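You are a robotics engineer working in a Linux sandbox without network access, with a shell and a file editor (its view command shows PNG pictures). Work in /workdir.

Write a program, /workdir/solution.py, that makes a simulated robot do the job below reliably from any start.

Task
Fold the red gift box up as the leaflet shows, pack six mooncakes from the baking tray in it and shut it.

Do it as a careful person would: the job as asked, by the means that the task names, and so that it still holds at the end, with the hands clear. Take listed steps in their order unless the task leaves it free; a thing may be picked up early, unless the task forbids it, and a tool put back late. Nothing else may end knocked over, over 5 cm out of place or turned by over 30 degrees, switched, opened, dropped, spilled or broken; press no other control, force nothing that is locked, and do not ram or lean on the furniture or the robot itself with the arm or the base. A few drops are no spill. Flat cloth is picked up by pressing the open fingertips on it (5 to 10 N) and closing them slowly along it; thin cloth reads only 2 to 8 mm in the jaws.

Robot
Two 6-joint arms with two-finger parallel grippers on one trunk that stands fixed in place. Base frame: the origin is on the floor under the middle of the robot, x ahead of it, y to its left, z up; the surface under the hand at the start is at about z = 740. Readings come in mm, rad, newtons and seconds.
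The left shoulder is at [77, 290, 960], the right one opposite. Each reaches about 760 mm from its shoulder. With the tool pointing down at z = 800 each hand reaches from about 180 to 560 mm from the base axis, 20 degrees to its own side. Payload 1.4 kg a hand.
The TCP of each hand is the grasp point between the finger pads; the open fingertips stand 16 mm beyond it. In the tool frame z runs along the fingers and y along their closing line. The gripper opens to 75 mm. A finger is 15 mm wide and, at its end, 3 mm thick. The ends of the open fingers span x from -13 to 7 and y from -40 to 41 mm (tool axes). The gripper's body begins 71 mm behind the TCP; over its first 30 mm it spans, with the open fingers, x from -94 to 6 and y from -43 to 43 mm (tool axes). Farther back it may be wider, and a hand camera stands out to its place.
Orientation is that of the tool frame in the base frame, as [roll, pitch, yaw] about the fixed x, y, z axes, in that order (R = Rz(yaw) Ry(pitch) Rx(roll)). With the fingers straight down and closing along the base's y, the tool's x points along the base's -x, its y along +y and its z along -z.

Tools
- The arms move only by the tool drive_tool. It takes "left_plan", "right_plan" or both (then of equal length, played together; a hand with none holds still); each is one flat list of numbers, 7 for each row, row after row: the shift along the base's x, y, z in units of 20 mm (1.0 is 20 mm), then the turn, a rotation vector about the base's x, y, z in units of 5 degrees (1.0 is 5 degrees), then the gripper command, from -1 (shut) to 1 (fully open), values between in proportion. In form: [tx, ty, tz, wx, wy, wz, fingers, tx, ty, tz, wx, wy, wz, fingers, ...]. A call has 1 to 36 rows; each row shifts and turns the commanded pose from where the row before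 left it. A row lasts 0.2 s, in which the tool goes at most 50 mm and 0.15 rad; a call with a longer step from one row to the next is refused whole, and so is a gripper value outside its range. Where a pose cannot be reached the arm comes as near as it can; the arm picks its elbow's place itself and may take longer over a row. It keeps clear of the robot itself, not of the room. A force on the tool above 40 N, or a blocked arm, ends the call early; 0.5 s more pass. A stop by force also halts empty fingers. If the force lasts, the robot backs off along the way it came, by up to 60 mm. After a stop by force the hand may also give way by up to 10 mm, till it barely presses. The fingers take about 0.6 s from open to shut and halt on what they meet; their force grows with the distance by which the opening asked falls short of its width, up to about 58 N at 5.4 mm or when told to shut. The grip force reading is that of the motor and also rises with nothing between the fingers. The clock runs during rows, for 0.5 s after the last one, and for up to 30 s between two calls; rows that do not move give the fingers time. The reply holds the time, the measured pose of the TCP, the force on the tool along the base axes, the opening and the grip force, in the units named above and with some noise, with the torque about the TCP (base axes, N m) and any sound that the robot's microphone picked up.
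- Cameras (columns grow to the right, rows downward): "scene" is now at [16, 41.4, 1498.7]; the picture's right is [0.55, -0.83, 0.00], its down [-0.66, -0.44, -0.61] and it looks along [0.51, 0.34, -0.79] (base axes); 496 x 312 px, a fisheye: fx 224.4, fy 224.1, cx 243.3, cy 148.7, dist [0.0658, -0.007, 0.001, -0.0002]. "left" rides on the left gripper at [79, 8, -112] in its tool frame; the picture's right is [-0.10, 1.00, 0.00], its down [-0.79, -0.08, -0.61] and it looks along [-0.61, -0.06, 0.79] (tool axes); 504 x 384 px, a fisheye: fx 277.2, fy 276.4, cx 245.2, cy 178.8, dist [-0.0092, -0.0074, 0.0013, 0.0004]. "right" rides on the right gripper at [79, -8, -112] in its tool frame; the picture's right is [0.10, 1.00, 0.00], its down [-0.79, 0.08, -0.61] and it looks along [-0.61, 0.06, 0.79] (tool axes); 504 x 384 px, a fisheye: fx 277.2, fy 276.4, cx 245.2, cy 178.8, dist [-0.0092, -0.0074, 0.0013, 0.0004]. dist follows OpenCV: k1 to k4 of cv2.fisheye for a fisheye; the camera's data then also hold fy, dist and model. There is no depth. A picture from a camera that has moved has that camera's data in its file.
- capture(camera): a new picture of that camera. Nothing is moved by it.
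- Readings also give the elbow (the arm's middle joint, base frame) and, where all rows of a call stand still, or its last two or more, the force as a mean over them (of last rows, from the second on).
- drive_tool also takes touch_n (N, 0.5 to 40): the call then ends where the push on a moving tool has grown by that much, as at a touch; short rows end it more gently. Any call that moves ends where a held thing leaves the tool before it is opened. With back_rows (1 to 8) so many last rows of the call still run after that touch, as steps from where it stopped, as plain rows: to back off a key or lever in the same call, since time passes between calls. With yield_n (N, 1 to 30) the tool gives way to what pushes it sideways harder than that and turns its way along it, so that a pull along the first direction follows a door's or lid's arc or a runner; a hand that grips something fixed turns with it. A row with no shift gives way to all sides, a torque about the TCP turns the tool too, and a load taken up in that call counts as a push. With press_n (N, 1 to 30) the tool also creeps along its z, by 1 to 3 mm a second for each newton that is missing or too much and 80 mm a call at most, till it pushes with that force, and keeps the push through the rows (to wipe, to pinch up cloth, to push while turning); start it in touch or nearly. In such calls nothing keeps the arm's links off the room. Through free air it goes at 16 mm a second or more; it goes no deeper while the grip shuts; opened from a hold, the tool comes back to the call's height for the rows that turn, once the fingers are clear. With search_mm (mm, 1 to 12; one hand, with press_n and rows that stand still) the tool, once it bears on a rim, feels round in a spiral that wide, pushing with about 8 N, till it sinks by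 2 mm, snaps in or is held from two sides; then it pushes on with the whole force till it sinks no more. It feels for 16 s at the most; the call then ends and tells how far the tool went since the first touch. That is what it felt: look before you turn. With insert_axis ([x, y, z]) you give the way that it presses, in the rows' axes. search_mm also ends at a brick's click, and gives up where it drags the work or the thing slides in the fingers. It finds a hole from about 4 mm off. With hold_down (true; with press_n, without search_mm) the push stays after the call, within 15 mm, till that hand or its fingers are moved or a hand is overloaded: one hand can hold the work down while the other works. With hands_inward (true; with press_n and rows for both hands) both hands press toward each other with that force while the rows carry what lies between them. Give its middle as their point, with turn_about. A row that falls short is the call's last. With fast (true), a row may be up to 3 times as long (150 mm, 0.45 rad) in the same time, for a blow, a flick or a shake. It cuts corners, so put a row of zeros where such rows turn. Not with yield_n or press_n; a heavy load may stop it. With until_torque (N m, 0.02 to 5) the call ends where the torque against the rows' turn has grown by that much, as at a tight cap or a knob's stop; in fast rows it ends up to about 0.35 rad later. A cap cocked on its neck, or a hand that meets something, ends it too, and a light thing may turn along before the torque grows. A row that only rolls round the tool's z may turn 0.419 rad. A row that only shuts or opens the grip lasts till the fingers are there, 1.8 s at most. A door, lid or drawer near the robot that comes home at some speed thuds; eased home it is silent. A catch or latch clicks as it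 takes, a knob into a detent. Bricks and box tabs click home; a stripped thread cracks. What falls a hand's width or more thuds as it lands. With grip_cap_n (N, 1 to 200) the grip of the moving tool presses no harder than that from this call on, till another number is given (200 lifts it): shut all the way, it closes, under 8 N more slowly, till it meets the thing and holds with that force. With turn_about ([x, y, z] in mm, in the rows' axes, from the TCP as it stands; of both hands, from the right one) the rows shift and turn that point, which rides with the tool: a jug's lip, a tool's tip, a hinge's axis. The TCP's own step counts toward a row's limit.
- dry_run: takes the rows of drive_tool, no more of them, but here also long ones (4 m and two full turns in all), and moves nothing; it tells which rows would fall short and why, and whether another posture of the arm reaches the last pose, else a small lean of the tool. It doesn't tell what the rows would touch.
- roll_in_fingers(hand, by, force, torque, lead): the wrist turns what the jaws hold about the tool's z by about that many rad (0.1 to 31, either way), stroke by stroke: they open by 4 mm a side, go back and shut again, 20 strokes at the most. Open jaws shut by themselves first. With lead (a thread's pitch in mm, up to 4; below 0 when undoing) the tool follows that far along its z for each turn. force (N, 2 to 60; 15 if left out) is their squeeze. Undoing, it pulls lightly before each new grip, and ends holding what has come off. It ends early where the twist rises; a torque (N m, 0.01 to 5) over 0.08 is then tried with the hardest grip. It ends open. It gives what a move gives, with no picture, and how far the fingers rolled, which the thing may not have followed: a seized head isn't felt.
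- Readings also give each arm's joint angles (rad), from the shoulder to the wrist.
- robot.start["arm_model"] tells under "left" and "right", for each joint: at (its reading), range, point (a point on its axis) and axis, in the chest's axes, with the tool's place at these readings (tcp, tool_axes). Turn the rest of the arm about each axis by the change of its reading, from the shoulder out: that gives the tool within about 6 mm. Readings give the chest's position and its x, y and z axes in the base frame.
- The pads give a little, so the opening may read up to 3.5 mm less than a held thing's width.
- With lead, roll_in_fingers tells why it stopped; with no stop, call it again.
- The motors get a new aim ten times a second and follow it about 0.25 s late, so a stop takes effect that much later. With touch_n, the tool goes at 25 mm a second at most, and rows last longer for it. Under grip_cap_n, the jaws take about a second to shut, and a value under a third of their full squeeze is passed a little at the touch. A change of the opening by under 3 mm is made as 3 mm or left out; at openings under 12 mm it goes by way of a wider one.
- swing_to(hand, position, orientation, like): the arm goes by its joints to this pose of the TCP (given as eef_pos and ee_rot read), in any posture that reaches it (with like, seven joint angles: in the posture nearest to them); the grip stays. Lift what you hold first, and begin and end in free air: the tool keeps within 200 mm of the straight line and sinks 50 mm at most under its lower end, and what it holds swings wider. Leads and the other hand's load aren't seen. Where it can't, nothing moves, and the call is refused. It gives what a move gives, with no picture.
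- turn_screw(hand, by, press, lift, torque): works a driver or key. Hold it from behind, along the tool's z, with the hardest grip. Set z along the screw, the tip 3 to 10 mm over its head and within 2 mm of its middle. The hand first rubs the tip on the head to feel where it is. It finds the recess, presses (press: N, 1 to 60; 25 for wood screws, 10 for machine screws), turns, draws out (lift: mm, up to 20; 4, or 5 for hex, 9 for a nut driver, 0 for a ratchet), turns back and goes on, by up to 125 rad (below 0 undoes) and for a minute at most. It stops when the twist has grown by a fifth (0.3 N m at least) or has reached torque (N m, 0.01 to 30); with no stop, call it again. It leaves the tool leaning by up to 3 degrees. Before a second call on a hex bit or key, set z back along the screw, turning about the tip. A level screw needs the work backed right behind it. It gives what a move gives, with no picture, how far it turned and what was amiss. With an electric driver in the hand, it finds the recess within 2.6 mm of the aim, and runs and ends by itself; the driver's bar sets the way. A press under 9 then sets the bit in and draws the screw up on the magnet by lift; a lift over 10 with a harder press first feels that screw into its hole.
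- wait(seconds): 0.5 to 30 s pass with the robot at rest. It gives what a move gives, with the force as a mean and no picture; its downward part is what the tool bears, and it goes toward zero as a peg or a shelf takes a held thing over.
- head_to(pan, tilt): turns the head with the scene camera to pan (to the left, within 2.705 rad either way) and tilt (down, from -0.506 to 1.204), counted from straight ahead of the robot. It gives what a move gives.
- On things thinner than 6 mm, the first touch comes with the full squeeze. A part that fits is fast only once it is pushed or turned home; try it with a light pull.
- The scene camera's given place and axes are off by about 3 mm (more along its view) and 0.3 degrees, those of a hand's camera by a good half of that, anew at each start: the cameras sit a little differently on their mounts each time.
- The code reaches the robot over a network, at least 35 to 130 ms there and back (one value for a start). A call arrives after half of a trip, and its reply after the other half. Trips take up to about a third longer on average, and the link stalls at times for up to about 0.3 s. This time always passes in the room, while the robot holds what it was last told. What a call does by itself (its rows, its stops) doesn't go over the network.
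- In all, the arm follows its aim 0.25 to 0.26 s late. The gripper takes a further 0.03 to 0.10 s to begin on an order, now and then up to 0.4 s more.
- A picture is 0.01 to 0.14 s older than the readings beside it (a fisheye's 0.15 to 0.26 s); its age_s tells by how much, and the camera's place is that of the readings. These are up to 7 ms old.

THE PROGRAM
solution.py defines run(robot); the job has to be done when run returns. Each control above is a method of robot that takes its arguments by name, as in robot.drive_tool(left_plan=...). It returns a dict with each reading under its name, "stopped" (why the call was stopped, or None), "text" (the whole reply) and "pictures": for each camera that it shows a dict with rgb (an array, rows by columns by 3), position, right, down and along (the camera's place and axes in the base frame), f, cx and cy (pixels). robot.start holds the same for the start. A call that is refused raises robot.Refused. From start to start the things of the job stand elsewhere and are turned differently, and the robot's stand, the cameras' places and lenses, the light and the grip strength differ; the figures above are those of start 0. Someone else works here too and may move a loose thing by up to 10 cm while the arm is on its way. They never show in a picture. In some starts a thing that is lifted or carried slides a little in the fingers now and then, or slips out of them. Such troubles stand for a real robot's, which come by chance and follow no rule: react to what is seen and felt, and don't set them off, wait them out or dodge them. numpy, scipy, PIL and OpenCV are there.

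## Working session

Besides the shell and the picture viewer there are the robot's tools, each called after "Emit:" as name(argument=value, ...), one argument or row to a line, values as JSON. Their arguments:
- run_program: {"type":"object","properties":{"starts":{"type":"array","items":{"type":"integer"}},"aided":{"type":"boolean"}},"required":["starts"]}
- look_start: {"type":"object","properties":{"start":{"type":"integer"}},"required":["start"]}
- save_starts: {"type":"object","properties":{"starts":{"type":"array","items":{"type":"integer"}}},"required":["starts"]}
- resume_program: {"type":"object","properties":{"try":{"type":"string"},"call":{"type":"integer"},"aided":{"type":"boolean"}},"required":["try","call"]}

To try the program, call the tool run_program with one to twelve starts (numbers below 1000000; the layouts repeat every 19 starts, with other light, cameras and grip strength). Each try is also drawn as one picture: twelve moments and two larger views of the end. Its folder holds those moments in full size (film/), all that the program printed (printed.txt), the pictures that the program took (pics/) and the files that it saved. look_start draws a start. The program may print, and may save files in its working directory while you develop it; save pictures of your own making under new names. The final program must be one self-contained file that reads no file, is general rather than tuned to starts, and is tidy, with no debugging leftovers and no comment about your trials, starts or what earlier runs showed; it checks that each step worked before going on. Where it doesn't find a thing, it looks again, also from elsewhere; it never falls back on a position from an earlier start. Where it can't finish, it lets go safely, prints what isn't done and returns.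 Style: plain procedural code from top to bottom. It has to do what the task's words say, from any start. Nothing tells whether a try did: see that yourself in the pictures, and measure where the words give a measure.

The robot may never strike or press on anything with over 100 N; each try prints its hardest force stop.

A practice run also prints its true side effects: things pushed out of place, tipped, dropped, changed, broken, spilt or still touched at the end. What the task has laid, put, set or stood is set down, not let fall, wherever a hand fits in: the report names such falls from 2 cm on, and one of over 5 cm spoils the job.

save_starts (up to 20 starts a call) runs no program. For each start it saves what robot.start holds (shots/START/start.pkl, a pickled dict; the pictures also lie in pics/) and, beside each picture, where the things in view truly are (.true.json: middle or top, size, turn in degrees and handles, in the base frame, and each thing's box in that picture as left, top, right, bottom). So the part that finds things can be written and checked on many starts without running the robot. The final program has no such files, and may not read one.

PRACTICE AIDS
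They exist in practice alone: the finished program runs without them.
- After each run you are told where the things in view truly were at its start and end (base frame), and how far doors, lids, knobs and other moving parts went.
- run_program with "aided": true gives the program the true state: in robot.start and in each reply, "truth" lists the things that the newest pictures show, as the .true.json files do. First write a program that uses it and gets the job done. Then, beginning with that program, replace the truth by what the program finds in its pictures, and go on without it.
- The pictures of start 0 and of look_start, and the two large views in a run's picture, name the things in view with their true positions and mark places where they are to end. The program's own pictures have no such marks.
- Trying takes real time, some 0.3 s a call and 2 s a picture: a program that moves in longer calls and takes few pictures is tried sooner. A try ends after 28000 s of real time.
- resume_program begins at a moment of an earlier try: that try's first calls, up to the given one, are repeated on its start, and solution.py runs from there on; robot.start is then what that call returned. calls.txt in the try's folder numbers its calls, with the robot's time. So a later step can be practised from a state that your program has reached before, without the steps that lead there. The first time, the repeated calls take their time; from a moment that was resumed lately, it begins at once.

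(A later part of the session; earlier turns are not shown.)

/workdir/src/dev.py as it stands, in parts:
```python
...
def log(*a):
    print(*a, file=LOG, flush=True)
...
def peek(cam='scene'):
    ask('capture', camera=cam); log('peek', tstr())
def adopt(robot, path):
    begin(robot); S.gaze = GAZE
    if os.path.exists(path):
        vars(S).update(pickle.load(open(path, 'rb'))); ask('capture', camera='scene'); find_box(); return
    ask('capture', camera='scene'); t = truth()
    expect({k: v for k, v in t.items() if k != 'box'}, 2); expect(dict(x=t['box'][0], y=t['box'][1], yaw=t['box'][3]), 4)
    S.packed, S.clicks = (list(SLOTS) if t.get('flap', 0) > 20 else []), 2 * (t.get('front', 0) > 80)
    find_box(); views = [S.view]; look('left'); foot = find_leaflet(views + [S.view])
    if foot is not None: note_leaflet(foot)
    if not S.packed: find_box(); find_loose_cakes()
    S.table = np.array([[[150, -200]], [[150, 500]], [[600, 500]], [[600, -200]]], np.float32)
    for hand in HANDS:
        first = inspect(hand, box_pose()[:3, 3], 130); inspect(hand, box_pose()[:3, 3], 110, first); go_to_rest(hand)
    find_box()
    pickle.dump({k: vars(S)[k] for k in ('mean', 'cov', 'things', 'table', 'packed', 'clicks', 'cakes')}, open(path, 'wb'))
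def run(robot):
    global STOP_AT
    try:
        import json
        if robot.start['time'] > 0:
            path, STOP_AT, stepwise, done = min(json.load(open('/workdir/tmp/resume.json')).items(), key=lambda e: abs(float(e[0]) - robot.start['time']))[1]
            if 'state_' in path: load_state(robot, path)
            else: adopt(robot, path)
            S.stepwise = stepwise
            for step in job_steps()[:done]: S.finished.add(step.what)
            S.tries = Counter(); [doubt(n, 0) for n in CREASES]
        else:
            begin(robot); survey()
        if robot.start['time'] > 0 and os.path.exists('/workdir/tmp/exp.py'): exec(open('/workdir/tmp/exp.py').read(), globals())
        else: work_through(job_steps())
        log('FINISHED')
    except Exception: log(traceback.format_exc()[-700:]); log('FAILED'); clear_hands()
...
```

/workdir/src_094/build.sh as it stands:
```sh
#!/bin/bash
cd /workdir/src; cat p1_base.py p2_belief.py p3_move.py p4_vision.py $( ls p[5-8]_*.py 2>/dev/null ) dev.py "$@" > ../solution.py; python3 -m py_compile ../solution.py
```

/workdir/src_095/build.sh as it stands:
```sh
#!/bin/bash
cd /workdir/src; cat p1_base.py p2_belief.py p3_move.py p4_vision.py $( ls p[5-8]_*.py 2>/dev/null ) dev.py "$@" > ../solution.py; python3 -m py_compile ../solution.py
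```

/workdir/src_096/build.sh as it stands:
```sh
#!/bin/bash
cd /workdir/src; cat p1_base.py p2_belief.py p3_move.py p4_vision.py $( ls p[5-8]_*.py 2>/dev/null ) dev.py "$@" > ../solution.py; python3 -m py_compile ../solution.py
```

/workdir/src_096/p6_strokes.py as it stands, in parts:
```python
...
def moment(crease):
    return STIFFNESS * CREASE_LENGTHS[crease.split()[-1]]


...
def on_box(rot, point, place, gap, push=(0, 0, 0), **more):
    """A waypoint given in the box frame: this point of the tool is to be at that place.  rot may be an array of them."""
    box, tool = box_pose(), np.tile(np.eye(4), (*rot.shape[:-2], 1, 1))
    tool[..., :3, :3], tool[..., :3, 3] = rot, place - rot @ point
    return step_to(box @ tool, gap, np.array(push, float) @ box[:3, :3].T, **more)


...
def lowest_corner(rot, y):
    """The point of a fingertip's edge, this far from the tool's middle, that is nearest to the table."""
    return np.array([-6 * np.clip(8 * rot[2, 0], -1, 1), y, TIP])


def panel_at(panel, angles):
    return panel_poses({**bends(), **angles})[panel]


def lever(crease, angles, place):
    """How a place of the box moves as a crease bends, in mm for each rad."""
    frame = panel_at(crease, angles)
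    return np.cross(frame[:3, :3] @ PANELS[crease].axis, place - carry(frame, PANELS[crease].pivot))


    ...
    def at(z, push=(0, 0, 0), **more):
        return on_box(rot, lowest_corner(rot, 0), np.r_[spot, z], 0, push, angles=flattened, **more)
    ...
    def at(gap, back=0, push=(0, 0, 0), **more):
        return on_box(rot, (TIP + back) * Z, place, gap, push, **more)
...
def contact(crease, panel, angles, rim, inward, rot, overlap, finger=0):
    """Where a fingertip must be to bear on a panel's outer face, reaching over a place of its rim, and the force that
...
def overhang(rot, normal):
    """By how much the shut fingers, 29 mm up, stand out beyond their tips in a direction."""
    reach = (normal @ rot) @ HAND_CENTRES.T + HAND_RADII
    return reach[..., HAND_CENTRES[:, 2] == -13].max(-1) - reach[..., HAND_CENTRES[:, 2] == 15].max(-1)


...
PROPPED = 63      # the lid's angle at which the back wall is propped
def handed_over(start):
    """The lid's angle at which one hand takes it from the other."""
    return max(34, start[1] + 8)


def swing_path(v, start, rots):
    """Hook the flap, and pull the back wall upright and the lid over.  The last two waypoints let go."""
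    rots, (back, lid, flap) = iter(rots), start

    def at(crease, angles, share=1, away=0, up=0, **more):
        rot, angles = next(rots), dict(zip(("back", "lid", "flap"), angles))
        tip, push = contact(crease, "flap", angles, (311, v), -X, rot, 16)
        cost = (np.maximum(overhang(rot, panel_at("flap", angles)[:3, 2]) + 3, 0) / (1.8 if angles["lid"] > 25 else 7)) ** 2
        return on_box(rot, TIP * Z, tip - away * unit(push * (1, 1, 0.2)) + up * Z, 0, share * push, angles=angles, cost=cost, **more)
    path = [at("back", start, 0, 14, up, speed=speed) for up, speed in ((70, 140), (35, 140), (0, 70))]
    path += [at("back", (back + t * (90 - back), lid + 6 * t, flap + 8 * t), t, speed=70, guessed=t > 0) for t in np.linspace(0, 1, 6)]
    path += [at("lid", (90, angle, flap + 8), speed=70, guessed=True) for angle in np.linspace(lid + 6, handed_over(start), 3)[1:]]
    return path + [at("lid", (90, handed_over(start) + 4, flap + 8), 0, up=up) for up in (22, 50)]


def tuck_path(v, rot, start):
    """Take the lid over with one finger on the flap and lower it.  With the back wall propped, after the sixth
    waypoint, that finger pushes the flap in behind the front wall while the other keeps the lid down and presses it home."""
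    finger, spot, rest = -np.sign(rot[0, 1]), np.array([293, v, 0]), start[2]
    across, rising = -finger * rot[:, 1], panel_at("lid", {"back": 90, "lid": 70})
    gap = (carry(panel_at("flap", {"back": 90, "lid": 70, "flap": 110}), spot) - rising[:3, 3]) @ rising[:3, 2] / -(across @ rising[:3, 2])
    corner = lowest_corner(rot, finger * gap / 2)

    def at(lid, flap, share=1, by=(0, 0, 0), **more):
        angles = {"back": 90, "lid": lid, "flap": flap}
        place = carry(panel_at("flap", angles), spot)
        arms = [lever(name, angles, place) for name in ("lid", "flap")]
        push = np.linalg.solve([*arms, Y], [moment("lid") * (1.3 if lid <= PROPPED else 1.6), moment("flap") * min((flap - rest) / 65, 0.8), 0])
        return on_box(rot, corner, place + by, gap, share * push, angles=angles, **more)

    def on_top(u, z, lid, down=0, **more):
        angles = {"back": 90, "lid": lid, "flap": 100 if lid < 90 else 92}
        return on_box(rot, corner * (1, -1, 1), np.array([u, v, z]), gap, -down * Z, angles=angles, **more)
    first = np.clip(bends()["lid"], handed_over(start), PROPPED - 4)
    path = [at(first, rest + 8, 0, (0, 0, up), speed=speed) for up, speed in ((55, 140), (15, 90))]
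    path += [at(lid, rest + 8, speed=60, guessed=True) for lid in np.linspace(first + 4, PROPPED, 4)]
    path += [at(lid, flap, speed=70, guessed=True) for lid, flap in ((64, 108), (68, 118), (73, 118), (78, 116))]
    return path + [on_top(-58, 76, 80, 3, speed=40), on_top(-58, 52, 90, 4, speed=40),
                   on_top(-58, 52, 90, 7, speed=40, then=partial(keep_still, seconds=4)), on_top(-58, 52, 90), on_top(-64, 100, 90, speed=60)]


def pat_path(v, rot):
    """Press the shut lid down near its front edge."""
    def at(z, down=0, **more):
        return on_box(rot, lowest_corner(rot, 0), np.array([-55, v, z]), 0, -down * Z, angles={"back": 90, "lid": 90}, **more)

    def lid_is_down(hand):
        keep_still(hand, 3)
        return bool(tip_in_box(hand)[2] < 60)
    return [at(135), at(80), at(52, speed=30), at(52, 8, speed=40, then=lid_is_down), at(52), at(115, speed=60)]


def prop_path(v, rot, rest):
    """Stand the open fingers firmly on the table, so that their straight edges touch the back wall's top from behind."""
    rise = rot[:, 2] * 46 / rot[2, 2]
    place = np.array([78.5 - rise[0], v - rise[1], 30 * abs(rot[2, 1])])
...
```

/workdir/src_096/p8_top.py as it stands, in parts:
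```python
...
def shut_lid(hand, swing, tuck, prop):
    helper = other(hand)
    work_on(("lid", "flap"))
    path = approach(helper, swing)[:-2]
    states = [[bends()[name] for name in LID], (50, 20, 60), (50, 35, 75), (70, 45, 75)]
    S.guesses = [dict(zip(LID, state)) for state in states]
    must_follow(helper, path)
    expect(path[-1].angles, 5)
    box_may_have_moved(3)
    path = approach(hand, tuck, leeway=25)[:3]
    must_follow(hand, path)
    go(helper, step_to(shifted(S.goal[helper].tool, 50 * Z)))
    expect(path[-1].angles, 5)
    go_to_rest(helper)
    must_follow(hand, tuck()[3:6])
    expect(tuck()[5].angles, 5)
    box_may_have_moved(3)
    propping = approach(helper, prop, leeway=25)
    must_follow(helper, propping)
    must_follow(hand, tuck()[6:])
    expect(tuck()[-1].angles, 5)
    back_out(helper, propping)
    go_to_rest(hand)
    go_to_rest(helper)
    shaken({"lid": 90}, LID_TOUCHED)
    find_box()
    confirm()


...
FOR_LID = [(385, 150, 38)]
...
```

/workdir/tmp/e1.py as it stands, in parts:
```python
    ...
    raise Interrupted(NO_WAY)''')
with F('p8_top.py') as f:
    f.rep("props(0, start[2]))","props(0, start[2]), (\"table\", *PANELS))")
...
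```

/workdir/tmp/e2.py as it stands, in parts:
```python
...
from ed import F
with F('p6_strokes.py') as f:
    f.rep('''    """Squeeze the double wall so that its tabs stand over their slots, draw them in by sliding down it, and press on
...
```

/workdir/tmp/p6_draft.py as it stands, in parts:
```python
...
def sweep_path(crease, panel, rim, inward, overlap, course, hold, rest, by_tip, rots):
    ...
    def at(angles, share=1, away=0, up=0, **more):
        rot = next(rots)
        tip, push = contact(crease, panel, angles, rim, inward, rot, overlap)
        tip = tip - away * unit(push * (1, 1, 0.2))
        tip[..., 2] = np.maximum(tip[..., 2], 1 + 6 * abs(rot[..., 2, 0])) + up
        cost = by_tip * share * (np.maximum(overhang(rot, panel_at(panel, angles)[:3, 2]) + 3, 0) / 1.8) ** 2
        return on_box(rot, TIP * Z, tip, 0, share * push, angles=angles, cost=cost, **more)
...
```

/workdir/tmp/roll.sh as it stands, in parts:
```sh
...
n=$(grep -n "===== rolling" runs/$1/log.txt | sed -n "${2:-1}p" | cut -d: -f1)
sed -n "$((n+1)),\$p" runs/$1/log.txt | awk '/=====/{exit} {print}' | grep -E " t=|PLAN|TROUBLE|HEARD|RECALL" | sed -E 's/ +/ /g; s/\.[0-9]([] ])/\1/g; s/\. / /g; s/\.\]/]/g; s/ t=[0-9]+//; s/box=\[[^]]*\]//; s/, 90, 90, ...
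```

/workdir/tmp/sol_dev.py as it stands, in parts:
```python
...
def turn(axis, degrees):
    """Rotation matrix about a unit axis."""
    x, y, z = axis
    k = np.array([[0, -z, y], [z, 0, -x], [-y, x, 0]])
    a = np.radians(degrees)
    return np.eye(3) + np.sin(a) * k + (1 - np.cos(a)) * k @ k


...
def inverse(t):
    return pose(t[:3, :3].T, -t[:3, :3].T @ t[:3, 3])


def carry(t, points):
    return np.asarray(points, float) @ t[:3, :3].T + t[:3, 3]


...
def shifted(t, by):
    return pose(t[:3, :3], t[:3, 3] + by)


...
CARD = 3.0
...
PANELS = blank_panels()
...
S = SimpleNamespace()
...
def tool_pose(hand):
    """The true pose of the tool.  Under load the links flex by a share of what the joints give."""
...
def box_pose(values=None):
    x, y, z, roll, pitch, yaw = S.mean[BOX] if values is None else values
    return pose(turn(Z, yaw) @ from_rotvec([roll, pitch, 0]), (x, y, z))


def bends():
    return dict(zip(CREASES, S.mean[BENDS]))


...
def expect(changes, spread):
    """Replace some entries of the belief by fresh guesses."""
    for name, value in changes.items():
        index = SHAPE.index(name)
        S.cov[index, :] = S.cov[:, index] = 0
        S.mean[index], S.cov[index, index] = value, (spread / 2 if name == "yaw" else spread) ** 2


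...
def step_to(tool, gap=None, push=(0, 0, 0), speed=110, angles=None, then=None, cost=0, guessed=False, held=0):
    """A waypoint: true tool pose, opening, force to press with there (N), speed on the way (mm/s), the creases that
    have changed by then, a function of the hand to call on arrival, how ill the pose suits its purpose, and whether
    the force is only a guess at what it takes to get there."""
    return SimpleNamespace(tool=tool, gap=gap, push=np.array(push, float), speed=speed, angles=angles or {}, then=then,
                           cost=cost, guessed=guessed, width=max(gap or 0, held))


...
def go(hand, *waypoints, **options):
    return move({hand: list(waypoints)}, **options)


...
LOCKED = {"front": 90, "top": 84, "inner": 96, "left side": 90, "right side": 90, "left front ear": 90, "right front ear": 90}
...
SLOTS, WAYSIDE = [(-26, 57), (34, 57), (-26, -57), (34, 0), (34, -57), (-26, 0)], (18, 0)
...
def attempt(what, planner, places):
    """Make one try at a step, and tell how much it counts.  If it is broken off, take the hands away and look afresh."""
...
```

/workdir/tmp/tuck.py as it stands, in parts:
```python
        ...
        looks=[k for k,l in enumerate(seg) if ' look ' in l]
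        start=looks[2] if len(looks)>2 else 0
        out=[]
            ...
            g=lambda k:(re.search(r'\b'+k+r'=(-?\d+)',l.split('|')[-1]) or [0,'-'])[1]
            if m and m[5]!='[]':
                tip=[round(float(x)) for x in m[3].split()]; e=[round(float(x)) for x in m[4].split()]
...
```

```bash
cd /workdir; head -c 700 runs/097_start48/log.txt; cd src; python3 - <<'E'
import sys; sys.path.insert(0,'/workdir/tmp'); from ed import F
with F('dev.py') as f:
    f.rep("""    expect({k: v for k, v in t.items() if k != 'box'}, 2); expect(""","""    log(t); expect({**LOCKED, 'left back ear': 87, 'right back ear': 87, 'left wing': 101, 'right wing': 101, 'back': 30, 'lid': 0, 'flap': 50}, 2); expect(""")
    f.rep("""(list(SLOTS) if t.get('flap', 0) > 20 else []), 2 * (t.get('front', 0) > 80)""","list(SLOTS), 2")
E
./build.sh; sed -n 1,60p p4_vision.py | grep -n "def take_picture" -A25 | head -40
```

```text
   alt 29849 0.63 -> 23184 0.46 {'x': 450, 'y': 186, 'yaw': 40}
#2 look scene n=349 ok=0.46 chi=3 mis=31291 box [358. 107.  45.] err [0. 0. 0.]  |  lw=102 lbe=87 flap=50 ls=90 back=29 lfe=90
   alt 30415 0.61 -> 24455 0.46 {'x': 426, 'y': 150, 'yaw': 45}
#4 look scene n=349 ok=0.46 chi=13 mis=33222 box [358. 107.  45.] err [0. 0. 0.]  | 
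   alt 31132 0.62 -> 24222 0.45 {'x': 426, 'y': 150, 'yaw': 50}
#6 look scene n=352 ok=0.45 chi=15 mis=31610 box [358. 107.  45.] err [0. 0. 0.]  | 
   alt 30044 0.63 -> 23277 0.46 {'x': 438, 'y': 174, 'yaw': 45}
#8 look scene n=350 ok=0.46 chi=1 mis=31351 box [358. 107.  45.] err [0. 0. 0.]  | 
Traceback (most recent call last):
  File "solution.py", line 249:def take_picture(name):
50-    """A picture with its camera's pose and the robot's mask."""
51-    reply = ask("capture", camera=name)
52-    shot = reply["pictures"][name]
53-    axes = Rotation.from_matrix(np.transpose([shot["right"], shot["down"], shot["along"]])).as_matrix()
54-    view = SimpleNamespace(name=name, rgb=np.asarray(shot["rgb"]), given=pose(axes, shot["position"]), dist=shot["dist"],
55-                           focal=np.array([shot["f"], shot["fy"]]), centre=np.array([shot["cx"], shot["cy"]]))
56-    if name != "scene":
57-        view.q, view.read, view.sense = read_joints(name), read_pose(name), S.sense[name].copy()
58-    view.pose = camera_pose(view, S.mean)
59-    view.hidden = robot_mask(view)
60-    trace("picture", reply, view)  #D
```

Emit:
resume_program(
  try="096_start48",
  call=655,
  aided=true,
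)

```text
start 48: the program ran to its end; ended at 1554 s after 64 calls; force stops 0; side effects: none; picture: runs/099_start48/film.png
truly, at the start (base frame, mm): red gift box middle [348.0, 223.0, 741.0], turned -72.0 degrees; mooncake middle [584.0, 12.0, 756.0], turned -59.0 degrees; red gift box inside top [350.0, 223.0, 743.0], turned -72.0 degrees; mooncake middle [612.0, -165.0, 756.0], turned -144.0 degrees; mooncake middle [677.0, -118.0, 756.0], turned -127.0 degrees; mooncake middle [630.0, -53.0, 756.0], turned -93.0 degrees; mooncake middle [565.0, -100.0, 756.0], turned -110.0 degrees; mooncake middle [519.0, -35.0, 756.0], turned -76.0 degrees; red gift box right front ear middle [290.0, 71.0, 741.0], turned to -0.0 degrees (shut 90.0, open 0.0); red gift box front wall middle [252.0, 191.0, 741.0], turned to -0.0 degrees (shut 90.0, open 0.0); red gift box right side middle [388.0, 103.0, 741.0], turned to 0.0 degrees (shut 90.0, open 0.0); red gift box wall top middle [226.0, 182.0, 741.0], turned to -0.0 degrees (shut 90.0, open 0.0); red gift box inner wall middle [200.0, 174.0, 741.0], turned to -0.0 degrees (shut 90.0, open 0.0); red gift box right back ear middle [483.0, 134.0, 741.0], turned to 0.0 degrees (shut 90.0, open 0.0); red gift box back wall middle [444.0, 254.0, 741.0], turned to -0.0 degrees (shut 90.0, open 0.0); red gift box left front ear middle [212.0, 310.0, 741.0], turned to -0.0 degrees (shut 90.0, open 0.0)
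truly, at the end (base frame, mm): red gift box inside top [360.0, 108.0, 743.0], turned -44.0 degrees; gift box leaflet middle [318.0, 655.0, 873.0], turned -56.0 degrees; red gift box left lid wing middle [295.0, 175.0, 769.0], turned to 101.3 degrees (shut 90.0, open 0.0); red gift box left side middle [286.0, 177.0, 766.0], turned to 90.5 degrees (shut 90.0, open 0.0); red gift box back wall middle [413.0, 162.0, 766.0], turned to 87.7 degrees (shut 90.0, open 0.0); red gift box lid middle [363.0, 111.0, 787.0], turned to 95.0 degrees (shut 90.0, open 0.0); red gift box wall top middle [307.0, 54.0, 791.0], turned to 80.8 degrees (shut 90.0, open 0.0); red gift box front wall middle [305.0, 51.0, 766.0], turned to 89.5 degrees (shut 90.0, open 0.0); red gift box right side middle [431.0, 36.0, 766.0], turned to 90.0 degrees (shut 90.0, open 0.0); red gift box right lid wing middle [429.0, 44.0, 769.0], turned to 99.4 degrees (shut 90.0, open 0.0)
truly, parts that move: red gift box right front ear turns from 90 (shut) to 0 (open) degrees: -0 at the start, -0 to -0 on the way, -0 at the end; red gift box front wall turns from 90 (shut) to 0 (open) degrees: -0 at the start, -0 to 89.5 on the way, 89.5 at the end; red gift box right side turns from 90 (shut) to 0 (open) degrees: 0 at the start, 0 to 90 on the way, 90 at the end; red gift box wall top turns from 90 (shut) to 0 (open) degrees: -0 at the start, -0 to 80.8 on the way, 80.8 at the end; red gift box inner wall turns from 90 (shut) to 0 (open) degrees: -0 at the start, -0 to 98.2 on the way, 98.2 at the end; red gift box right back ear turns from 90 (shut) to 0 (open) degrees: 0 at the start, 0 to 89.9 on the way, 89.4 at the end; red gift box back wall turns from 90 (shut) to 0 (open) degrees: -0 at the start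, -0 to 90.5 on the way, 87.7 at the end; red gift box left front ear turns from 90 (shut) to 0 (open) degrees: -0 at the start, -0 to -0 on the way, -0 at the end
```

```bash
cd /workdir; python3 tmp/tuck.py 099_start48; python3 - <<'E'
from PIL import Image
import json,numpy as np
for s,n in (('48','713_left'),('51','677_left')):
    print(open(f'runs/096_start{s}/pics/{n}.json').read()[:300].replace('\n',''))
E
grep -n "PANELS" src/p1_base.py; sed -n '/^def panel/,/^CREASES/p' src/p1_base.py | head -60
```

```text
-- 099_start48
look err [1.7 2.5 0.1] flap=60/55; l(114,82)e(-3,1) 84/69/55 @358,107,45,0; l(97,32)e(-1,2) 84/69/55 @358,107,45,0; l(88,18)e(-2,3) 84/69/55 @358,107,45,0; l(89,14)e(5,4) 84/69/55 @358,107,45,0; l(88,11)e(4,5) 84/69/55 @358,107,45,0; l(89,6)e(5,0) 85/69/55 @358,107,45,0; l(90,6)e(6,0) 85/69/54 @358,107,46,0; r(-51,91)e(-6,-9) 85/73/92 @359,107,46,0; r(-45,97)e(-4,-9) 85/71/102 @359,107,46,0; r(-43,93)e(-5,-5) 85/72/112 @359,107,46,0; r(-43,84)e(-1,-1) 85/75/117 @359,107,46,0; r(-45,71)e(1,0) 86/81/118 @360,108,46,0; r(-78,61)e(-5,-10) 90/84/95 @359,107,46,0; r(-81,41)e(-8,-5) 88/95/85 @359,107,46,0; r(-80,41)e(-8,-6) 88/95/85 @359,107,46,0; r(-72,46)e(1,0) 88/95/85 @359,107,46,0; r(-80,93)e(-2,-1) 88/95/85 @359,107,46,0; look err [ 4.4 -2.  -0.5] flap=92/85
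{"position": [354.8, 153.8, 945.4], "right": [-0.6388, 0.7502, -0.1703], "down": [0.5018, 0.5742, 0.6469], "along": [0.5832, 0.3277, -0.7433], "f": 277.2, "cx": 245.2, "cy": 178.8, "fy": 276.4, "dist": [-0.0092, -0.0074, 0.0013, 0.0004], "model": "fisheye", "age_s": 0.201}
{"position": [320.7, 176.6, 939.3], "right": [-0.6818, 0.6513, -0.3332], "down": [0.3748, 0.7022, 0.6054], "along": [0.6282, 0.2879, -0.7228], "f": 277.2, "cx": 245.2, "cy": 178.8, "fy": 276.4, "dist": [-0.0092, -0.0074, 0.0013, 0.0004], "model": "fisheye", "age_s": 0.161}
231:PANELS = blank_panels()
232:CREASES = list(PANELS)[1:]
236:    return [crease] + [name for child, p in PANELS.items() if p.parent == crease for name in with_children(child)]
243:        p = PANELS[name]
def panel_poses(angles):
    """For each panel, the motion from the flat blank to its place, with creases bent by these angles."""
    poses = {"floor": np.eye(4)}
    for name in CREASES:
        p = PANELS[name]
        poses[name] = poses[p.parent] @ about(p.pivot, p.axis, angles.get(name, 0.0))
    return poses
```

```bash
cd /workdir; sed -n 200,231p src/p1_base.py; python3 - <<'E'
from PIL import Image
d='runs/096_start51/pics/'
W=Image.new('RGB',(1000*2,760))
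for i,f in enumerate(['runs/096_start48/pics/713_left.png','runs/096_start51/pics/677_left.png']):
    W.paste(Image.open(f).resize((1000,760)),(i*1000,0))
E
sed -n '/===== shutting/,$p' runs/099_start48/log.txt | grep -E " r tip" | cut -c1-130 | sed -E 's/ t=[0-9]+//; s/  +/ /g' | tail -16
```

```text
def both_ways(half):
    return half + [(u, -v) for u, v in half[::-1]]


def blank_panels():
    """Each panel of the flat blank: its parent, a point and the axis of its crease, its outline."""
    panels = {
        "floor": (None, (0, 0), Y, both_ways([(-76.5, 101.5), (76.5, 101.5)])),
        "front": ("floor", (-76.5, 0), Y, both_ways([(-125.5, 103), (-76.5, 103)])),
        "top": ("front", (-125.5, 0), Y, both_ways([(-132.4, 99), (-125.5, 99)])),
        "inner": ("top", (-132.4, 0), Y, both_ways([(-179, 38.5), (-182, 39.5), (-182, 71), (-179, 73), (-179, 96.3), (-132.4, 99)])),
        "back": ("floor", (76.5, 0), -Y, both_ways([(76.5, 102), (125.7, 102)])),
        "lid": ("back", (125.7, 0), -Y, both_ways([(125.7, 97), (270, 97)])),
        "flap": ("lid", (270, 0), -Y, both_ways([(270, 91.8), (311, 81)])),
    }
    for name, s in (("left", 1), ("right", -1)):
        sided = {
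            "side": ("floor", (0, 101.5), s * X, [(-73.3, 101.5), (-73.3, 151.2), (73.3, 151.2), (73.3, 101.5)]),
            "front ear": (name + " side", (-73.3, 127), Y, [(-73.3, 105), (-132.3, 105), (-132.3, 139.5), (-110, 149.2), (-73.3, 149.2)]),
            "back ear": (name + " side", (73.3, 127), -Y, [(73.3, 105), (73.3, 149.2), (108, 149.2), (130.4, 139.5), (130.4, 105)]),
            "wing": ("lid", (198, 97), s * X, [(132.5, 97), (133.5, 102), (139.4, 110.7), (147.5, 120.2), (162, 130.4),
                                               (178.7, 138.6), (247.4, 138.6), (263.5, 97)]),
        }
        for part, (parent, (u, v), axis, outline) in sided.items():
            panels[f"{name} {part}"] = (parent, (u, s * v), axis, [(a, s * b) for a, b in outline][::s])
    return {name: SimpleNamespace(parent=parent, pivot=np.array([*pivot, CARD / 2]), axis=axis, outline=np.array(outline, float))
            for name, (parent, pivot, axis, outline) in panels.items()}


PANELS = blank_panels()
#32 r tip [-18.3 7.6 192.8] e [0.1 2. 2.3] [90, 36, 60] F [0.4 0.6 1.5] gap 31.3 0.0 | box=[358 107 741 45 0] flap=5
#33 r tip [-32.8 7.5 165.5] e [-6.6 1.9 -2.3] [90, 40, 60] F [ 1.8 -0.9 2.6] gap 31.3 0.0 | box=[358 107 741 45 0] 
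#36 r tip [-51.6 7.6 139.6] e [-7.9 1.9 -5.7] [90, 50, 60] F [-1.2 1.2 -0.1] gap 31.3 0.0 | box=[358 107 741 45 0] 
#37 r tip [-61.2 8. 124.7] e [-10.6 3.5 -4.3] [90, 57, 60] F [-2.5 -0.2 3.2] gap 31.3 0.0 | box=[358 107 741 45 
#38 r tip [-63.4 7.3 111.1] e [-8.8 4.2 -0.6] [90, 63, 60] F [-0.6 1.4 3. ] gap 31.3 0.1 | box=[358 107 741 45 0] 
#49 r tip [-50.7 3. 91.4] e [-5.9 -2.6 -9.3] [90, 64, 108] F [-8.1 0.9 2. ] gap 31.7 2.0 | box=[359 107 741 46 0]
#50 r tip [-45.4 3.4 97.2] e [-4.4 -3.8 -8.8] [90, 64, 108] F [-4.5 -1.4 -0.3] gap 31.7 2.0 | box=[359 107 741 46 0]
#51 r tip [-43.1 4.7 92.8] e [-4.6 -3.8 -5.1] [90, 68, 118] F [-11.1 0.1 2.4] gap 31.7 1.7 | box=[359 107 741 46 
#52 r tip [-43.1 5.1 84.5] e [-1.4 -4.1 -1.2] [90, 73, 118] F [-4.2 -1.3 3.8] gap 31.7 2.5 | box=[359 107 741 46 0]
#53 r tip [-44.8 4.8 71. ] e [ 0.9 -4.7 0.1] [90, 78, 116] F [-4.4 -1.4 3.3] gap 32.0 2.5 | box=[360 108 741 46 0]
#54 r tip [-78.3 5.2 60.8] e [-5.3 -0.5 -9.6] [90, 80, 100] F [ 4.1 -0.1 -0.7] gap 31.7 0.7 | box=[359 107 741 46 0]
#55 r tip [-80.8 5.7 41.2] e [-7.8 0.1 -5.1] [90, 90, 92] F [-0.2 -0.6 4.1] gap 31.7 0.7 | box=[359 107 741 46 0] 
#56 r tip [-80.5 5.7 40.6] e [-7.5 0.1 -5.8] [90, 90, 92] F [-6.2 0.1 9.2] gap 31.7 0.4 | box=[359 107 741 46 0] 
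#58 r tip [-72.4 5.6 46.4] e [ 0.6 -0. 0.1] [90, 90, 92] F [-1.2 0.5 0.8] gap 31.3 0.1 | box=[359 107 741 46 0] 
#59 r tip [-80.5 5.3 93.3] e [-1.5 -0.3 -1.1] [90, 90, 92] F [ 0. 0.1 -1.9] gap 31.3 0.1 | box=[359 107 741 46 0] 
#61 r tip [-347.6 -259.6 242.5] e [-1.3 1.5 -1.5] [] F [-0.5 0.5 -1.6] gap 74.9 0.0 | box=[358 106 741 46 0] back=88
```

```bash
cd /workdir/src; python3 - <<'E'
import sys,re; sys.path.insert(0,'/workdir/tmp'); from ed import F
old=open('p6_strokes.py').read()
open('/workdir/tmp/tuck_old.py','w').write(old[old.index('def tuck_path'):old.index('def pat_path')].replace('def tuck_path','def tuck_old'))
with F('p6_strokes.py') as f:
    f.rep('''    """Hook the flap, and pull the back wall upright and the lid over.  The last two waypoints let go."""
    rots, (back, lid, flap) = iter(rots), start
''','''    """Hook the flap, or the lid itself if that stands steep, and pull the back wall upright and the lid over.
    The last two waypoints let go."""
    rots, (back, lid, flap) = iter(rots), start
    panel, rim, overlap = ("flap", 311, 16) if back + lid + flap < 125 else ("lid", 270, 28)
''')
    f.rep('''contact(crease, "flap", angles, (311, v), -X, rot, 16)''','''contact(crease, panel, angles, (rim, v), -X, rot, overlap)''')
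    f.rep('''overhang(rot, panel_at("flap", angles)[:3, 2])''','''overhang(rot, panel_at(panel, angles)[:3, 2])''')
    f.rep('''[moment("lid") * (1.3 if lid <= PROPPED else 1.6), moment("flap") * min((flap - rest) / 65, 0.8), 0])''',
          '''[moment("lid") * np.interp(lid, (64, 73), (1.3, 1.6)), moment("flap") * min((flap - rest) / 50, 0.95), 0])''')
    f.rep('''for lid, flap in ((64, 108), (68, 118), (73, 118), (78, 116))]''','''for lid, flap in ((61, max(82, rest + 15)), (61, 100), (64, 112), (68, 118), (73, 118), (78, 116))]''')
    f.rep("on_top(-58, 76, 80, 3, speed=40)","on_top(-50, 70, 82, 3, speed=40)")
with F('p8_top.py') as f:
    f.rep("(50, 35, 75), (70, 45, 75)]","(50, 35, 75), (50, 50, 60), (70, 45, 75)]")
E
./build.sh; cd ..; cat > tmp/exp0.py <<'E'
exec(open('/workdir/tmp/tuck_old.py').read())
tuck_new=tuck_path
def offset(fn,du,dz):
    def g(*a):
        p=fn(*a)
        for x in p: x.tool=shifted(x.tool, box_pose()[:3,:3]@(du,0,dz))
        return p
    return g
def trial(*variants):
    global tuck_path
    for v in variants:
        tuck_path=v
        attempt("shutting the lid", plan_shutting, FOR_LID); S.setbacks+=1
        peek()
        if min(bends()['back'],bends()['lid'])>70: break
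E
cat > tmp/exp.py <<'E'
exec(open('/workdir/tmp/exp0.py').read()); S.stepwise=0
trial(offset(tuck_old,0,-7), tuck_new, tuck_new)
E
sed -i 's/start=looks\[2\] if len(looks)>2 else 0/start=looks[int(__import__("os").environ.get("K",2))] if len(looks)>2 else 0/' tmp/tuck.py
```

```text
(no output)
```

Emit:
resume_program(
  try="096_start48",
  call=655,
  aided=true,
)

```text
start 48: the program ran to its end; ended at 1527 s after 44 calls; force stops 0; side effects: none; picture: runs/100_start48/film.png
truly, at the start (base frame, mm): red gift box middle [348.0, 223.0, 741.0], turned -72.0 degrees; mooncake middle [584.0, 12.0, 756.0], turned -59.0 degrees; red gift box inside top [350.0, 223.0, 743.0], turned -72.0 degrees; mooncake middle [612.0, -165.0, 756.0], turned -144.0 degrees; mooncake middle [677.0, -118.0, 756.0], turned -127.0 degrees; mooncake middle [630.0, -53.0, 756.0], turned -93.0 degrees; mooncake middle [565.0, -100.0, 756.0], turned -110.0 degrees; mooncake middle [519.0, -35.0, 756.0], turned -76.0 degrees; red gift box right front ear middle [290.0, 71.0, 741.0], turned to -0.0 degrees (shut 90.0, open 0.0); red gift box front wall middle [252.0, 191.0, 741.0], turned to -0.0 degrees (shut 90.0, open 0.0); red gift box right side middle [388.0, 103.0, 741.0], turned to 0.0 degrees (shut 90.0, open 0.0); red gift box wall top middle [226.0, 182.0, 741.0], turned to -0.0 degrees (shut 90.0, open 0.0); red gift box inner wall middle [200.0, 174.0, 741.0], turned to -0.0 degrees (shut 90.0, open 0.0); red gift box right back ear middle [483.0, 134.0, 741.0], turned to 0.0 degrees (shut 90.0, open 0.0); red gift box back wall middle [444.0, 254.0, 741.0], turned to -0.0 degrees (shut 90.0, open 0.0); red gift box left front ear middle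 [212.0, 310.0, 741.0], turned to -0.0 degrees (shut 90.0, open 0.0)
truly, at the end (base frame, mm): red gift box middle [342.0, 94.0, 741.0], turned -43.0 degrees; mooncake middle [361.0, 37.0, 755.0], turned -6.0 degrees; gift box leaflet middle [318.0, 655.0, 873.0], turned -56.0 degrees; red gift box left lid wing middle [276.0, 160.0, 790.0], turned to 101.1 degrees (shut 90.0, open 0.0); red gift box left side middle [268.0, 163.0, 766.0], turned to 90.5 degrees (shut 90.0, open 0.0); red gift box back wall middle [395.0, 151.0, 766.0], turned to 86.2 degrees (shut 90.0, open 0.0); red gift box lid middle [349.0, 101.0, 807.0], turned to 80.1 degrees (shut 90.0, open 0.0); red gift box lid flap middle [298.0, 48.0, 804.0], turned to 92.2 degrees (shut 90.0, open 0.0); red gift box wall top middle [291.0, 40.0, 791.0], turned to 80.8 degrees (shut 90.0, open 0.0); red gift box right lid wing middle [412.0, 31.0, 790.0], turned to 99.3 degrees (shut 90.0, open 0.0); red gift box front wall middle [289.0, 38.0, 766.0], turned to 89.5 degrees (shut 90.0, open 0.0); red gift box inner wall middle [294.0, 43.0, 768.0], turned to 98.2 degrees (shut 90.0, open 0.0); red gift box right side middle [415.0, 24.0, 766.0], turned to 90.0 degrees (shut 90.0, open 0.0)
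truly, parts that move: red gift box right front ear turns from 90 (shut) to 0 (open) degrees: -0 at the start, -0 to -0 on the way, -0 at the end; red gift box front wall turns from 90 (shut) to 0 (open) degrees: -0 at the start, -0 to 89.5 on the way, 89.5 at the end; red gift box right side turns from 90 (shut) to 0 (open) degrees: 0 at the start, 0 to 90 on the way, 90 at the end; red gift box wall top turns from 90 (shut) to 0 (open) degrees: -0 at the start, -0 to 80.8 on the way, 80.8 at the end; red gift box inner wall turns from 90 (shut) to 0 (open) degrees: -0 at the start, -0 to 98.2 on the way, 98.2 at the end; red gift box right back ear turns from 90 (shut) to 0 (open) degrees: 0 at the start, 0 to 89.7 on the way, 89.4 at the end; red gift box back wall turns from 90 (shut) to 0 (open) degrees: -0 at the start, -0 to 90.5 on the way, 86.2 at the end; red gift box left front ear turns from 90 (shut) to 0 (open) degrees: -0 at the start, -0 to -0 on the way, -0 at the end
```

```bash
cd /workdir; d=$(ls runs | sort -n | tail -1); python3 tmp/tuck.py $d | sed 's/ @[0-9,]*//g'; tail -2 runs/$d/log.txt | cut -c1-200
```

```text
-- 100_start48
look err [1.5 2.  0. ] flap=60/51; l(91,4)e(7,-1) 86/72/51; r(-55,86)e(-10,-8) 86/76/82; r(-50,89)e(-9,-10) 86/74/93; r(-49,91)e(-11,-11) 86/73/95; r(-44,85)e(-8,-8) 86/75/112; r(-41,80)e(-1,-1) 86/78/123; r(-41,78)e(2,1) 86/79/123; r(-41,75)e(4,1) 86/79/123; r(-41,67)e(7,8) 86/82/126; r(-41,65)e(9,10) 87/84/126; r(-70,58)e(2,19) 90/84/123; r(-85,87)e(-6,-1) 86/80/92; look err [ 5.6 -4.5 -0.6] lid=89/80
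peek box=[342  94 741  47   0]
FINISHED
```

```bash
cd /workdir; cat > tmp/exp.py <<'E'
exec(open('/workdir/tmp/exp0.py').read()); S.stepwise=0
trial(offset(tuck_old,-7,-9), tuck_new, tuck_new)
E
```

```text
(no output)
```

Emit:
resume_program(
  try="096_start51",
  call=620,
  aided=true,
)

```text
start 51: the program ran to its end; ended at 1502 s after 54 calls; force stops 0; side effects: none; picture: runs/101_start51/film.png
truly, at the start (base frame, mm): red gift box middle [252.0, 163.0, 741.0], turned -54.0 degrees; mooncake middle [496.0, -74.0, 756.0], turned -81.0 degrees; red gift box inside top [254.0, 164.0, 743.0], turned -54.0 degrees; mooncake middle [443.0, -133.0, 756.0], turned -98.0 degrees; mooncake middle [503.0, -187.0, 756.0], turned -132.0 degrees; mooncake middle [383.0, -80.0, 756.0], turned -64.0 degrees; mooncake middle [556.0, -127.0, 756.0], turned -115.0 degrees; mooncake middle [437.0, -20.0, 756.0], turned -47.0 degrees; red gift box back wall middle [335.0, 222.0, 741.0], turned to -0.0 degrees (shut 90.0, open 0.0); red gift box right back ear middle [408.0, 119.0, 741.0], turned to 0.0 degrees (shut 90.0, open 0.0); red gift box lid middle [413.0, 278.0, 741.0], turned to 0.0 degrees (shut 90.0, open 0.0); red gift box right side middle [326.0, 60.0, 741.0], turned to 0.0 degrees (shut 90.0, open 0.0); baking tray middle [470.0, -104.0, 746.0], turned 48.0 degrees; red gift box right lid wing middle [483.0, 186.0, 741.0], turned to 0.0 degrees (shut 90.0, open 0.0); red gift box left back ear middle [261.0, 324.0, 741.0], turned to 0.0 degrees (shut 90.0, open 0.0); red gift box left lid wing middle [348.0, 374.0, 741.0], turned to 0.0 degrees (shut 90.0, open 0.0)
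truly, at the end (base frame, mm): mooncake middle [338.0, 55.0, 755.0], turned -7.0 degrees; red gift box left lid wing middle [247.0, 178.0, 781.0], turned to 100.3 degrees (shut 90.0, open 0.0); gift box leaflet middle [282.0, 681.0, 873.0], turned -57.0 degrees; red gift box left side middle [239.0, 181.0, 766.0], turned to 90.2 degrees (shut 90.0, open 0.0); red gift box back wall middle [367.0, 169.0, 766.0], turned to 86.9 degrees (shut 90.0, open 0.0); red gift box lid middle [319.0, 118.0, 799.0], turned to 86.0 degrees (shut 90.0, open 0.0); baking tray middle [471.0, -106.0, 746.0], turned 48.0 degrees; red gift box lid flap middle [270.0, 65.0, 788.0], turned to 91.3 degrees (shut 90.0, open 0.0); red gift box wall top middle [263.0, 58.0, 791.0], turned to 86.5 degrees (shut 90.0, open 0.0); red gift box inner wall middle [266.0, 61.0, 767.0], turned to 92.6 degrees (shut 90.0, open 0.0); red gift box front wall middle [261.0, 56.0, 766.0], turned to 89.4 degrees (shut 90.0, open 0.0); red gift box right lid wing middle [384.0, 51.0, 782.0], turned to 101.1 degrees (shut 90.0, open 0.0); red gift box right side middle [388.0, 43.0, 766.0], turned to 89.9 degrees (shut 90.0, open 0.0)
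truly, parts that move: red gift box back wall turns from 90 (shut) to 0 (open) degrees: -0 at the start, -0 to 89.1 on the way, 86.9 at the end; red gift box right back ear turns from 90 (shut) to 0 (open) degrees: 0 at the start, 0 to 89.4 on the way, 89.4 at the end; red gift box lid turns from 90 (shut) to 0 (open) degrees: 0 at the start, 0 to 86.1 on the way, 86 at the end; red gift box right side turns from 90 (shut) to 0 (open) degrees: 0 at the start, 0 to 89.9 on the way, 89.9 at the end; red gift box right lid wing turns from 90 (shut) to 0 (open) degrees: 0 at the start, 0 to 101.5 on the way, 101.1 at the end; red gift box left back ear turns from 90 (shut) to 0 (open) degrees: 0 at the start, 0 to 90 on the way, 89.4 at the end; red gift box left lid wing turns from 90 (shut) to 0 (open) degrees: 0 at the start, 0 to 100.7 on the way, 100.3 at the end; red gift box lid flap turns from 90 (shut) to 0 (open) degrees: 49.7 at the start, 49.7 to 108.5 on the way, 91.3 at the end
```

```bash
cd /workdir; d=$(ls runs | sort -n | tail -1); K=0 python3 tmp/tuck.py $d | sed 's/ @[0-9,]*//g'; tail -2 runs/$d/log.txt | cut -c1-200
```

```text
-- 101_start51
look err [-0.8  1.   0.8] ; l(253,122)e(-2,0) 31/0/51; l(218,163)e(-3,4) 43/1/51; l(178,188)e(-2,3) 55/3/51; l(134,206)e(-1,4) 66/5/51; l(85,212)e(-2,3) 77/8/53; l(38,208)e(-2,3) 89/9/55; l(3,196)e(-2,3) -/21/55; l(-29,176)e(-2,2) -/35/55; look err [ 1.  -2.   0.2] ; r(-23,186)e(0,0) -/35/55; r(-37,162)e(-6,-1) -/41/64; r(-56,135)e(-6,-5) -/52/64; r(-64,123)e(-5,0) -/58/60; r(-70,104)e(-6,-1) -/70/51; look err [-0.2  2.1  0.6] flap=58/51; l(89,6)e(4,1) 87/70/50; r(-60,81)e(-8,-11) 87/77/78; r(-54,86)e(-7,-13) 87/75/93; r(-53,87)e(-8,-14) 87/74/96; r(-51,79)e(-7,-13) 87/77/106; r(-51,70)e(-4,-10) 87/81/108; r(-52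,61)e(-2,-7) 87/86/108; r(-65,64)e(15,25) 87/86/91; l(89,6)e(5,0) 87/86/91; r(-74,64)e(6,26) 87/86/91; r(-90,84)e(-4,-2) 87/86/91; look err [-0.1 -0.8 -0.1] lid=92/86
peek box=[314 112 741  47   0]
FINISHED
```

```bash
cd /workdir/src; python3 - <<'E'
import sys,re; sys.path.insert(0,'/workdir/tmp'); from ed import F
with F('p6_strokes.py') as f:
    f.cut('''    def on_top(u, z, lid, down=0, **more):''','''def pat_path''','''    def on_top(z, lid, down=0, wide=54, **more):
        angles = {"back": 90, "lid": lid, "flap": 100 if lid < 90 else 92}
        return on_box(rot, lowest_corner(rot, -finger * wide / 2), np.array([-54, v, z]), wide, -down * Z, angles=angles, speed=40, **more)
    first = np.clip(bends()["lid"], handed_over(start), PROPPED - 4)
    path = [at(first, rest + 8, 0, (0, 0, up), speed=speed) for up, speed in ((55, 140), (15, 90))]
    path += [at(lid, rest + 8, speed=60, guessed=True) for lid in np.linspace(first + 4, PROPPED, 4)]
    path += [at(lid, flap, speed=70, guessed=True) for lid, flap in ((61, max(82, rest + 15)), (61, 100), (65, 112), (71, 116), (77, 114))]
    return path + [at(76, 102, 0.5, speed=40), on_top(83, 77, 1, gap), on_top(80, 78, 1.5), on_top(52, 90, 4),
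                   on_top(52, 90, 7, then=partial(keep_still, seconds=4)), on_top(52, 90), on_top(100, 90)]


''')
E
./build.sh; cd ..; cat > tmp/exp.py <<'E'
exec(open('/workdir/tmp/exp0.py').read()); S.stepwise=1
trial(offset(tuck_new,-5,-7), tuck_new, tuck_new)
E
```

```text
(no output)
```

Emit:
resume_program(
  try="096_start51",
  call=620,
  aided=true,
)

```text
start 51: the program ran to its end; ended at 1488 s after 61 calls; force stops 0; side effects: none; picture: runs/102_start51/film.png
truly, at the start (base frame, mm): red gift box middle [252.0, 163.0, 741.0], turned -54.0 degrees; mooncake middle [496.0, -74.0, 756.0], turned -81.0 degrees; red gift box inside top [254.0, 164.0, 743.0], turned -54.0 degrees; mooncake middle [443.0, -133.0, 756.0], turned -98.0 degrees; mooncake middle [503.0, -187.0, 756.0], turned -132.0 degrees; mooncake middle [383.0, -80.0, 756.0], turned -64.0 degrees; mooncake middle [556.0, -127.0, 756.0], turned -115.0 degrees; mooncake middle [437.0, -20.0, 756.0], turned -47.0 degrees; red gift box back wall middle [335.0, 222.0, 741.0], turned to -0.0 degrees (shut 90.0, open 0.0); red gift box right back ear middle [408.0, 119.0, 741.0], turned to 0.0 degrees (shut 90.0, open 0.0); red gift box lid middle [413.0, 278.0, 741.0], turned to 0.0 degrees (shut 90.0, open 0.0); red gift box right side middle [326.0, 60.0, 741.0], turned to 0.0 degrees (shut 90.0, open 0.0); baking tray middle [470.0, -104.0, 746.0], turned 48.0 degrees; red gift box right lid wing middle [483.0, 186.0, 741.0], turned to 0.0 degrees (shut 90.0, open 0.0); red gift box left back ear middle [261.0, 324.0, 741.0], turned to 0.0 degrees (shut 90.0, open 0.0); red gift box left lid wing middle [348.0, 374.0, 741.0], turned to 0.0 degrees (shut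 90.0, open 0.0)
truly, at the end (base frame, mm): red gift box inside top [308.0, 107.0, 743.0], turned -42.0 degrees; gift box leaflet middle [282.0, 681.0, 873.0], turned -57.0 degrees; red gift box left lid wing middle [241.0, 172.0, 769.0], turned to 100.4 degrees (shut 90.0, open 0.0); red gift box left side middle [232.0, 174.0, 766.0], turned to 90.2 degrees (shut 90.0, open 0.0); red gift box back wall middle [359.0, 163.0, 766.0], turned to 87.6 degrees (shut 90.0, open 0.0); red gift box lid middle [311.0, 111.0, 787.0], turned to 95.0 degrees (shut 90.0, open 0.0); baking tray middle [471.0, -106.0, 746.0], turned 48.0 degrees; red gift box wall top middle [257.0, 51.0, 791.0], turned to 81.0 degrees (shut 90.0, open 0.0); red gift box inner wall middle [260.0, 54.0, 767.0], turned to 98.1 degrees (shut 90.0, open 0.0); red gift box front wall middle [255.0, 49.0, 766.0], turned to 89.5 degrees (shut 90.0, open 0.0); red gift box right side middle [382.0, 37.0, 766.0], turned to 89.9 degrees (shut 90.0, open 0.0); red gift box right lid wing middle [379.0, 46.0, 769.0], turned to 101.2 degrees (shut 90.0, open 0.0)
truly, parts that move: red gift box back wall turns from 90 (shut) to 0 (open) degrees: -0 at the start, -0 to 90.5 on the way, 87.6 at the end; red gift box right back ear turns from 90 (shut) to 0 (open) degrees: 0 at the start, 0 to 90 on the way, 89.4 at the end; red gift box lid turns from 90 (shut) to 0 (open) degrees: 0 at the start, 0 to 95 on the way, 95 at the end; red gift box right side turns from 90 (shut) to 0 (open) degrees: 0 at the start, 0 to 89.9 on the way, 89.9 at the end; red gift box right lid wing turns from 90 (shut) to 0 (open) degrees: 0 at the start, 0 to 101.5 on the way, 101.2 at the end; red gift box left back ear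 turns from 90 (shut) to 0 (open) degrees: 0 at the start, 0 to 90 on the way, 89.5 at the end; red gift box left lid wing turns from 90 (shut) to 0 (open) degrees: 0 at the start, 0 to 100.7 on the way, 100.4 at the end; red gift box lid flap turns from 90 (shut) to 0 (open) degrees: 49.7 at the start, 49.7 to 129.8 on the way, 84.8 at the end
```

```bash
cd /workdir; d=$(ls runs | sort -n | tail -1); python3 tmp/tuck.py $d | sed -E 's/; l\([^;]*//g; s/,[0-9]+,[0-9]+,0;/;/g'; tail -2 runs/$d/log.txt | cut -c1-200
```

```text
-- 102_start51
look err [-0.2 -0.5  0.7] flap=58/64; r(-55,99)e(-4,-5) 90/64/77 @326; r(-46,96)e(-3,-7) 90/63/101 @326; r(-38,94)e(2,-1) 90/64/120 @326; r(-34,84)e(10,7) 90/66/130 @326; r(-34,81)e(13,10) 90/68/130 @326; r(-36,77)e(14,11) 90/71/129 @326; r(-37,74)e(16,22) 90/73/129 @326; r(-37,73)e(17,21) 90/73/129 @326; r(-37,73)e(17,21) 90/73/129 @326; r(-37,75)e(15,12) 90/72/129 @326; r(-66,80)e(13,8) 90/70/124 @307; r(-78,71)e(8,3) 90/76/98 @307; r(-89,42)e(-4,3) 88/95/85 @307; r(-89,42)e(-4,3) 88/95/85 @307; r(-86,43)e(0,4) 88/95/85 @307; r(-88,88)e(-3,0) 88/95/85 @307; look err [ 0.3  1.1 -1.1] flap=92/85
peek box=[307 105 741  48   0]
FINISHED
```

```bash
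cd /workdir/src; python3 - <<'E'
import sys,re; sys.path.insert(0,'/workdir/tmp'); from ed import F
with F('p6_strokes.py') as f:
    f.cut('''def tuck_path''','''def pat_path''','''def tuck_path(v, rot, start):
    """Take the lid over with one finger on the flap and lower it.  With the back wall propped, after the sixth
    waypoint, that finger pushes the flap in, to go behind the front wall.  The other keeps the lid down and presses it home."""
    finger, spot, rest = -np.sign(rot[0, 1]), np.array([293, v, 0]), start[2]
    across, rising = -finger * rot[:, 1], panel_at("lid", {"back": 90, "lid": 70})
    gap = (carry(panel_at("flap", {"back": 90, "lid": 70, "flap": 110}), spot) - rising[:3, 3]) @ rising[:3, 2] / -(across @ rising[:3, 2])

    def at(lid, flap, share=1, by=(0, 0, 0), **more):
        angles = {"back": 90, "lid": lid, "flap": flap}
        place = carry(panel_at("flap", angles), spot)
        arms = [lever(name, angles, place) for name in ("lid", "flap")]
        push = np.linalg.solve([*arms, Y], [1.3 * moment("lid"), moment("flap") * min((flap - rest) / 50, 0.9), 0])
        return on_box(rot, lowest_corner(rot, finger * gap / 2), place + by, gap, share * push, angles=angles, **more)

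    def on_top(z, down=0, wide=60, **more):
        angles = {"back": 90, "lid": 90 if z != 84 else 77, "flap": 92}
        return on_box(rot, lowest_corner(rot, -finger * wide / 2), np.array([-54, v, z]), wide, -down * Z, angles=angles, speed=40, **more)
    first = np.clip(bends()["lid"], handed_over(start), PROPPED - 4)
    path = [at(first, rest + 8, 0, (0, 0, up), speed=speed) for up, speed in ((55, 140), (15, 90))]
    path += [at(lid, rest + 8, speed=60, guessed=True) for lid in np.linspace(first + 4, PROPPED, 4)]
    path += [at(lid, flap, speed=70, guessed=True) for lid, flap in ((61, max(82, rest + 15)), (61, 100), (65, 112))]
    path[-1].then = partial(lower_lid, pad=lowest_corner(rot, -finger * gap / 2))
    return path + [on_top(84, 1, gap + 16), on_top(52, 4), on_top(52, 7, then=partial(keep_still, seconds=4)), on_top(52), on_top(100)]


def lower_lid(hand, pad):
    """With the lid's edge wedged between the fingers, lower it till the flap's end is behind the front wall.  Then open
    the fingers about this pad, which lies on the lid, so that the flap springs against that wall."""
    hinge = carry(panel_at("back", {"back": 90}), PANELS["lid"].pivot) + CARD * Z
    for _ in range(4):
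        arm, goal = carry(inverse(box_pose()) @ tool_pose(hand), pad) - hinge, S.goal[hand]
        short = 75.5 - np.degrees(np.arctan2(-arm[0], arm[2]))
        if short < 0.7:
            break
        way = box_pose()[:3, :3] @ (turn(Y, -short) @ arm - arm)
        if not go(hand, step_to(shifted(goal.tool, way), push=goal.push, speed=50)):
            return False
    tool = tool_pose(hand)
    return short < 4 and go(hand, step_to(shifted(tool, -8 * np.sign(pad[1]) * tool[:3, 1]), 2 * abs(pad[1]) + 16, -2 * Z, speed=20))


''')
    f.rep('''    def on_top(z, down=0, wide=60, **more):
        angles = {"back": 90, "lid": 90 if z != 84 else 77, "flap": 92}''','''    def on_top(z, down=0, wide=60, lid=90, **more):
        angles = {"back": 90, "lid": lid, "flap": 92}''')
    f.rep("on_top(84, 1, gap + 16)","on_top(84, 1, gap + 16, 77)")
E
./build.sh; cd ..; sed -i "s/if m and m\[5\]!='\[\]':/if m and (m[5]!='[]' or m[2]=='r'):/" tmp/tuck.py
```

```text
(no output)
```

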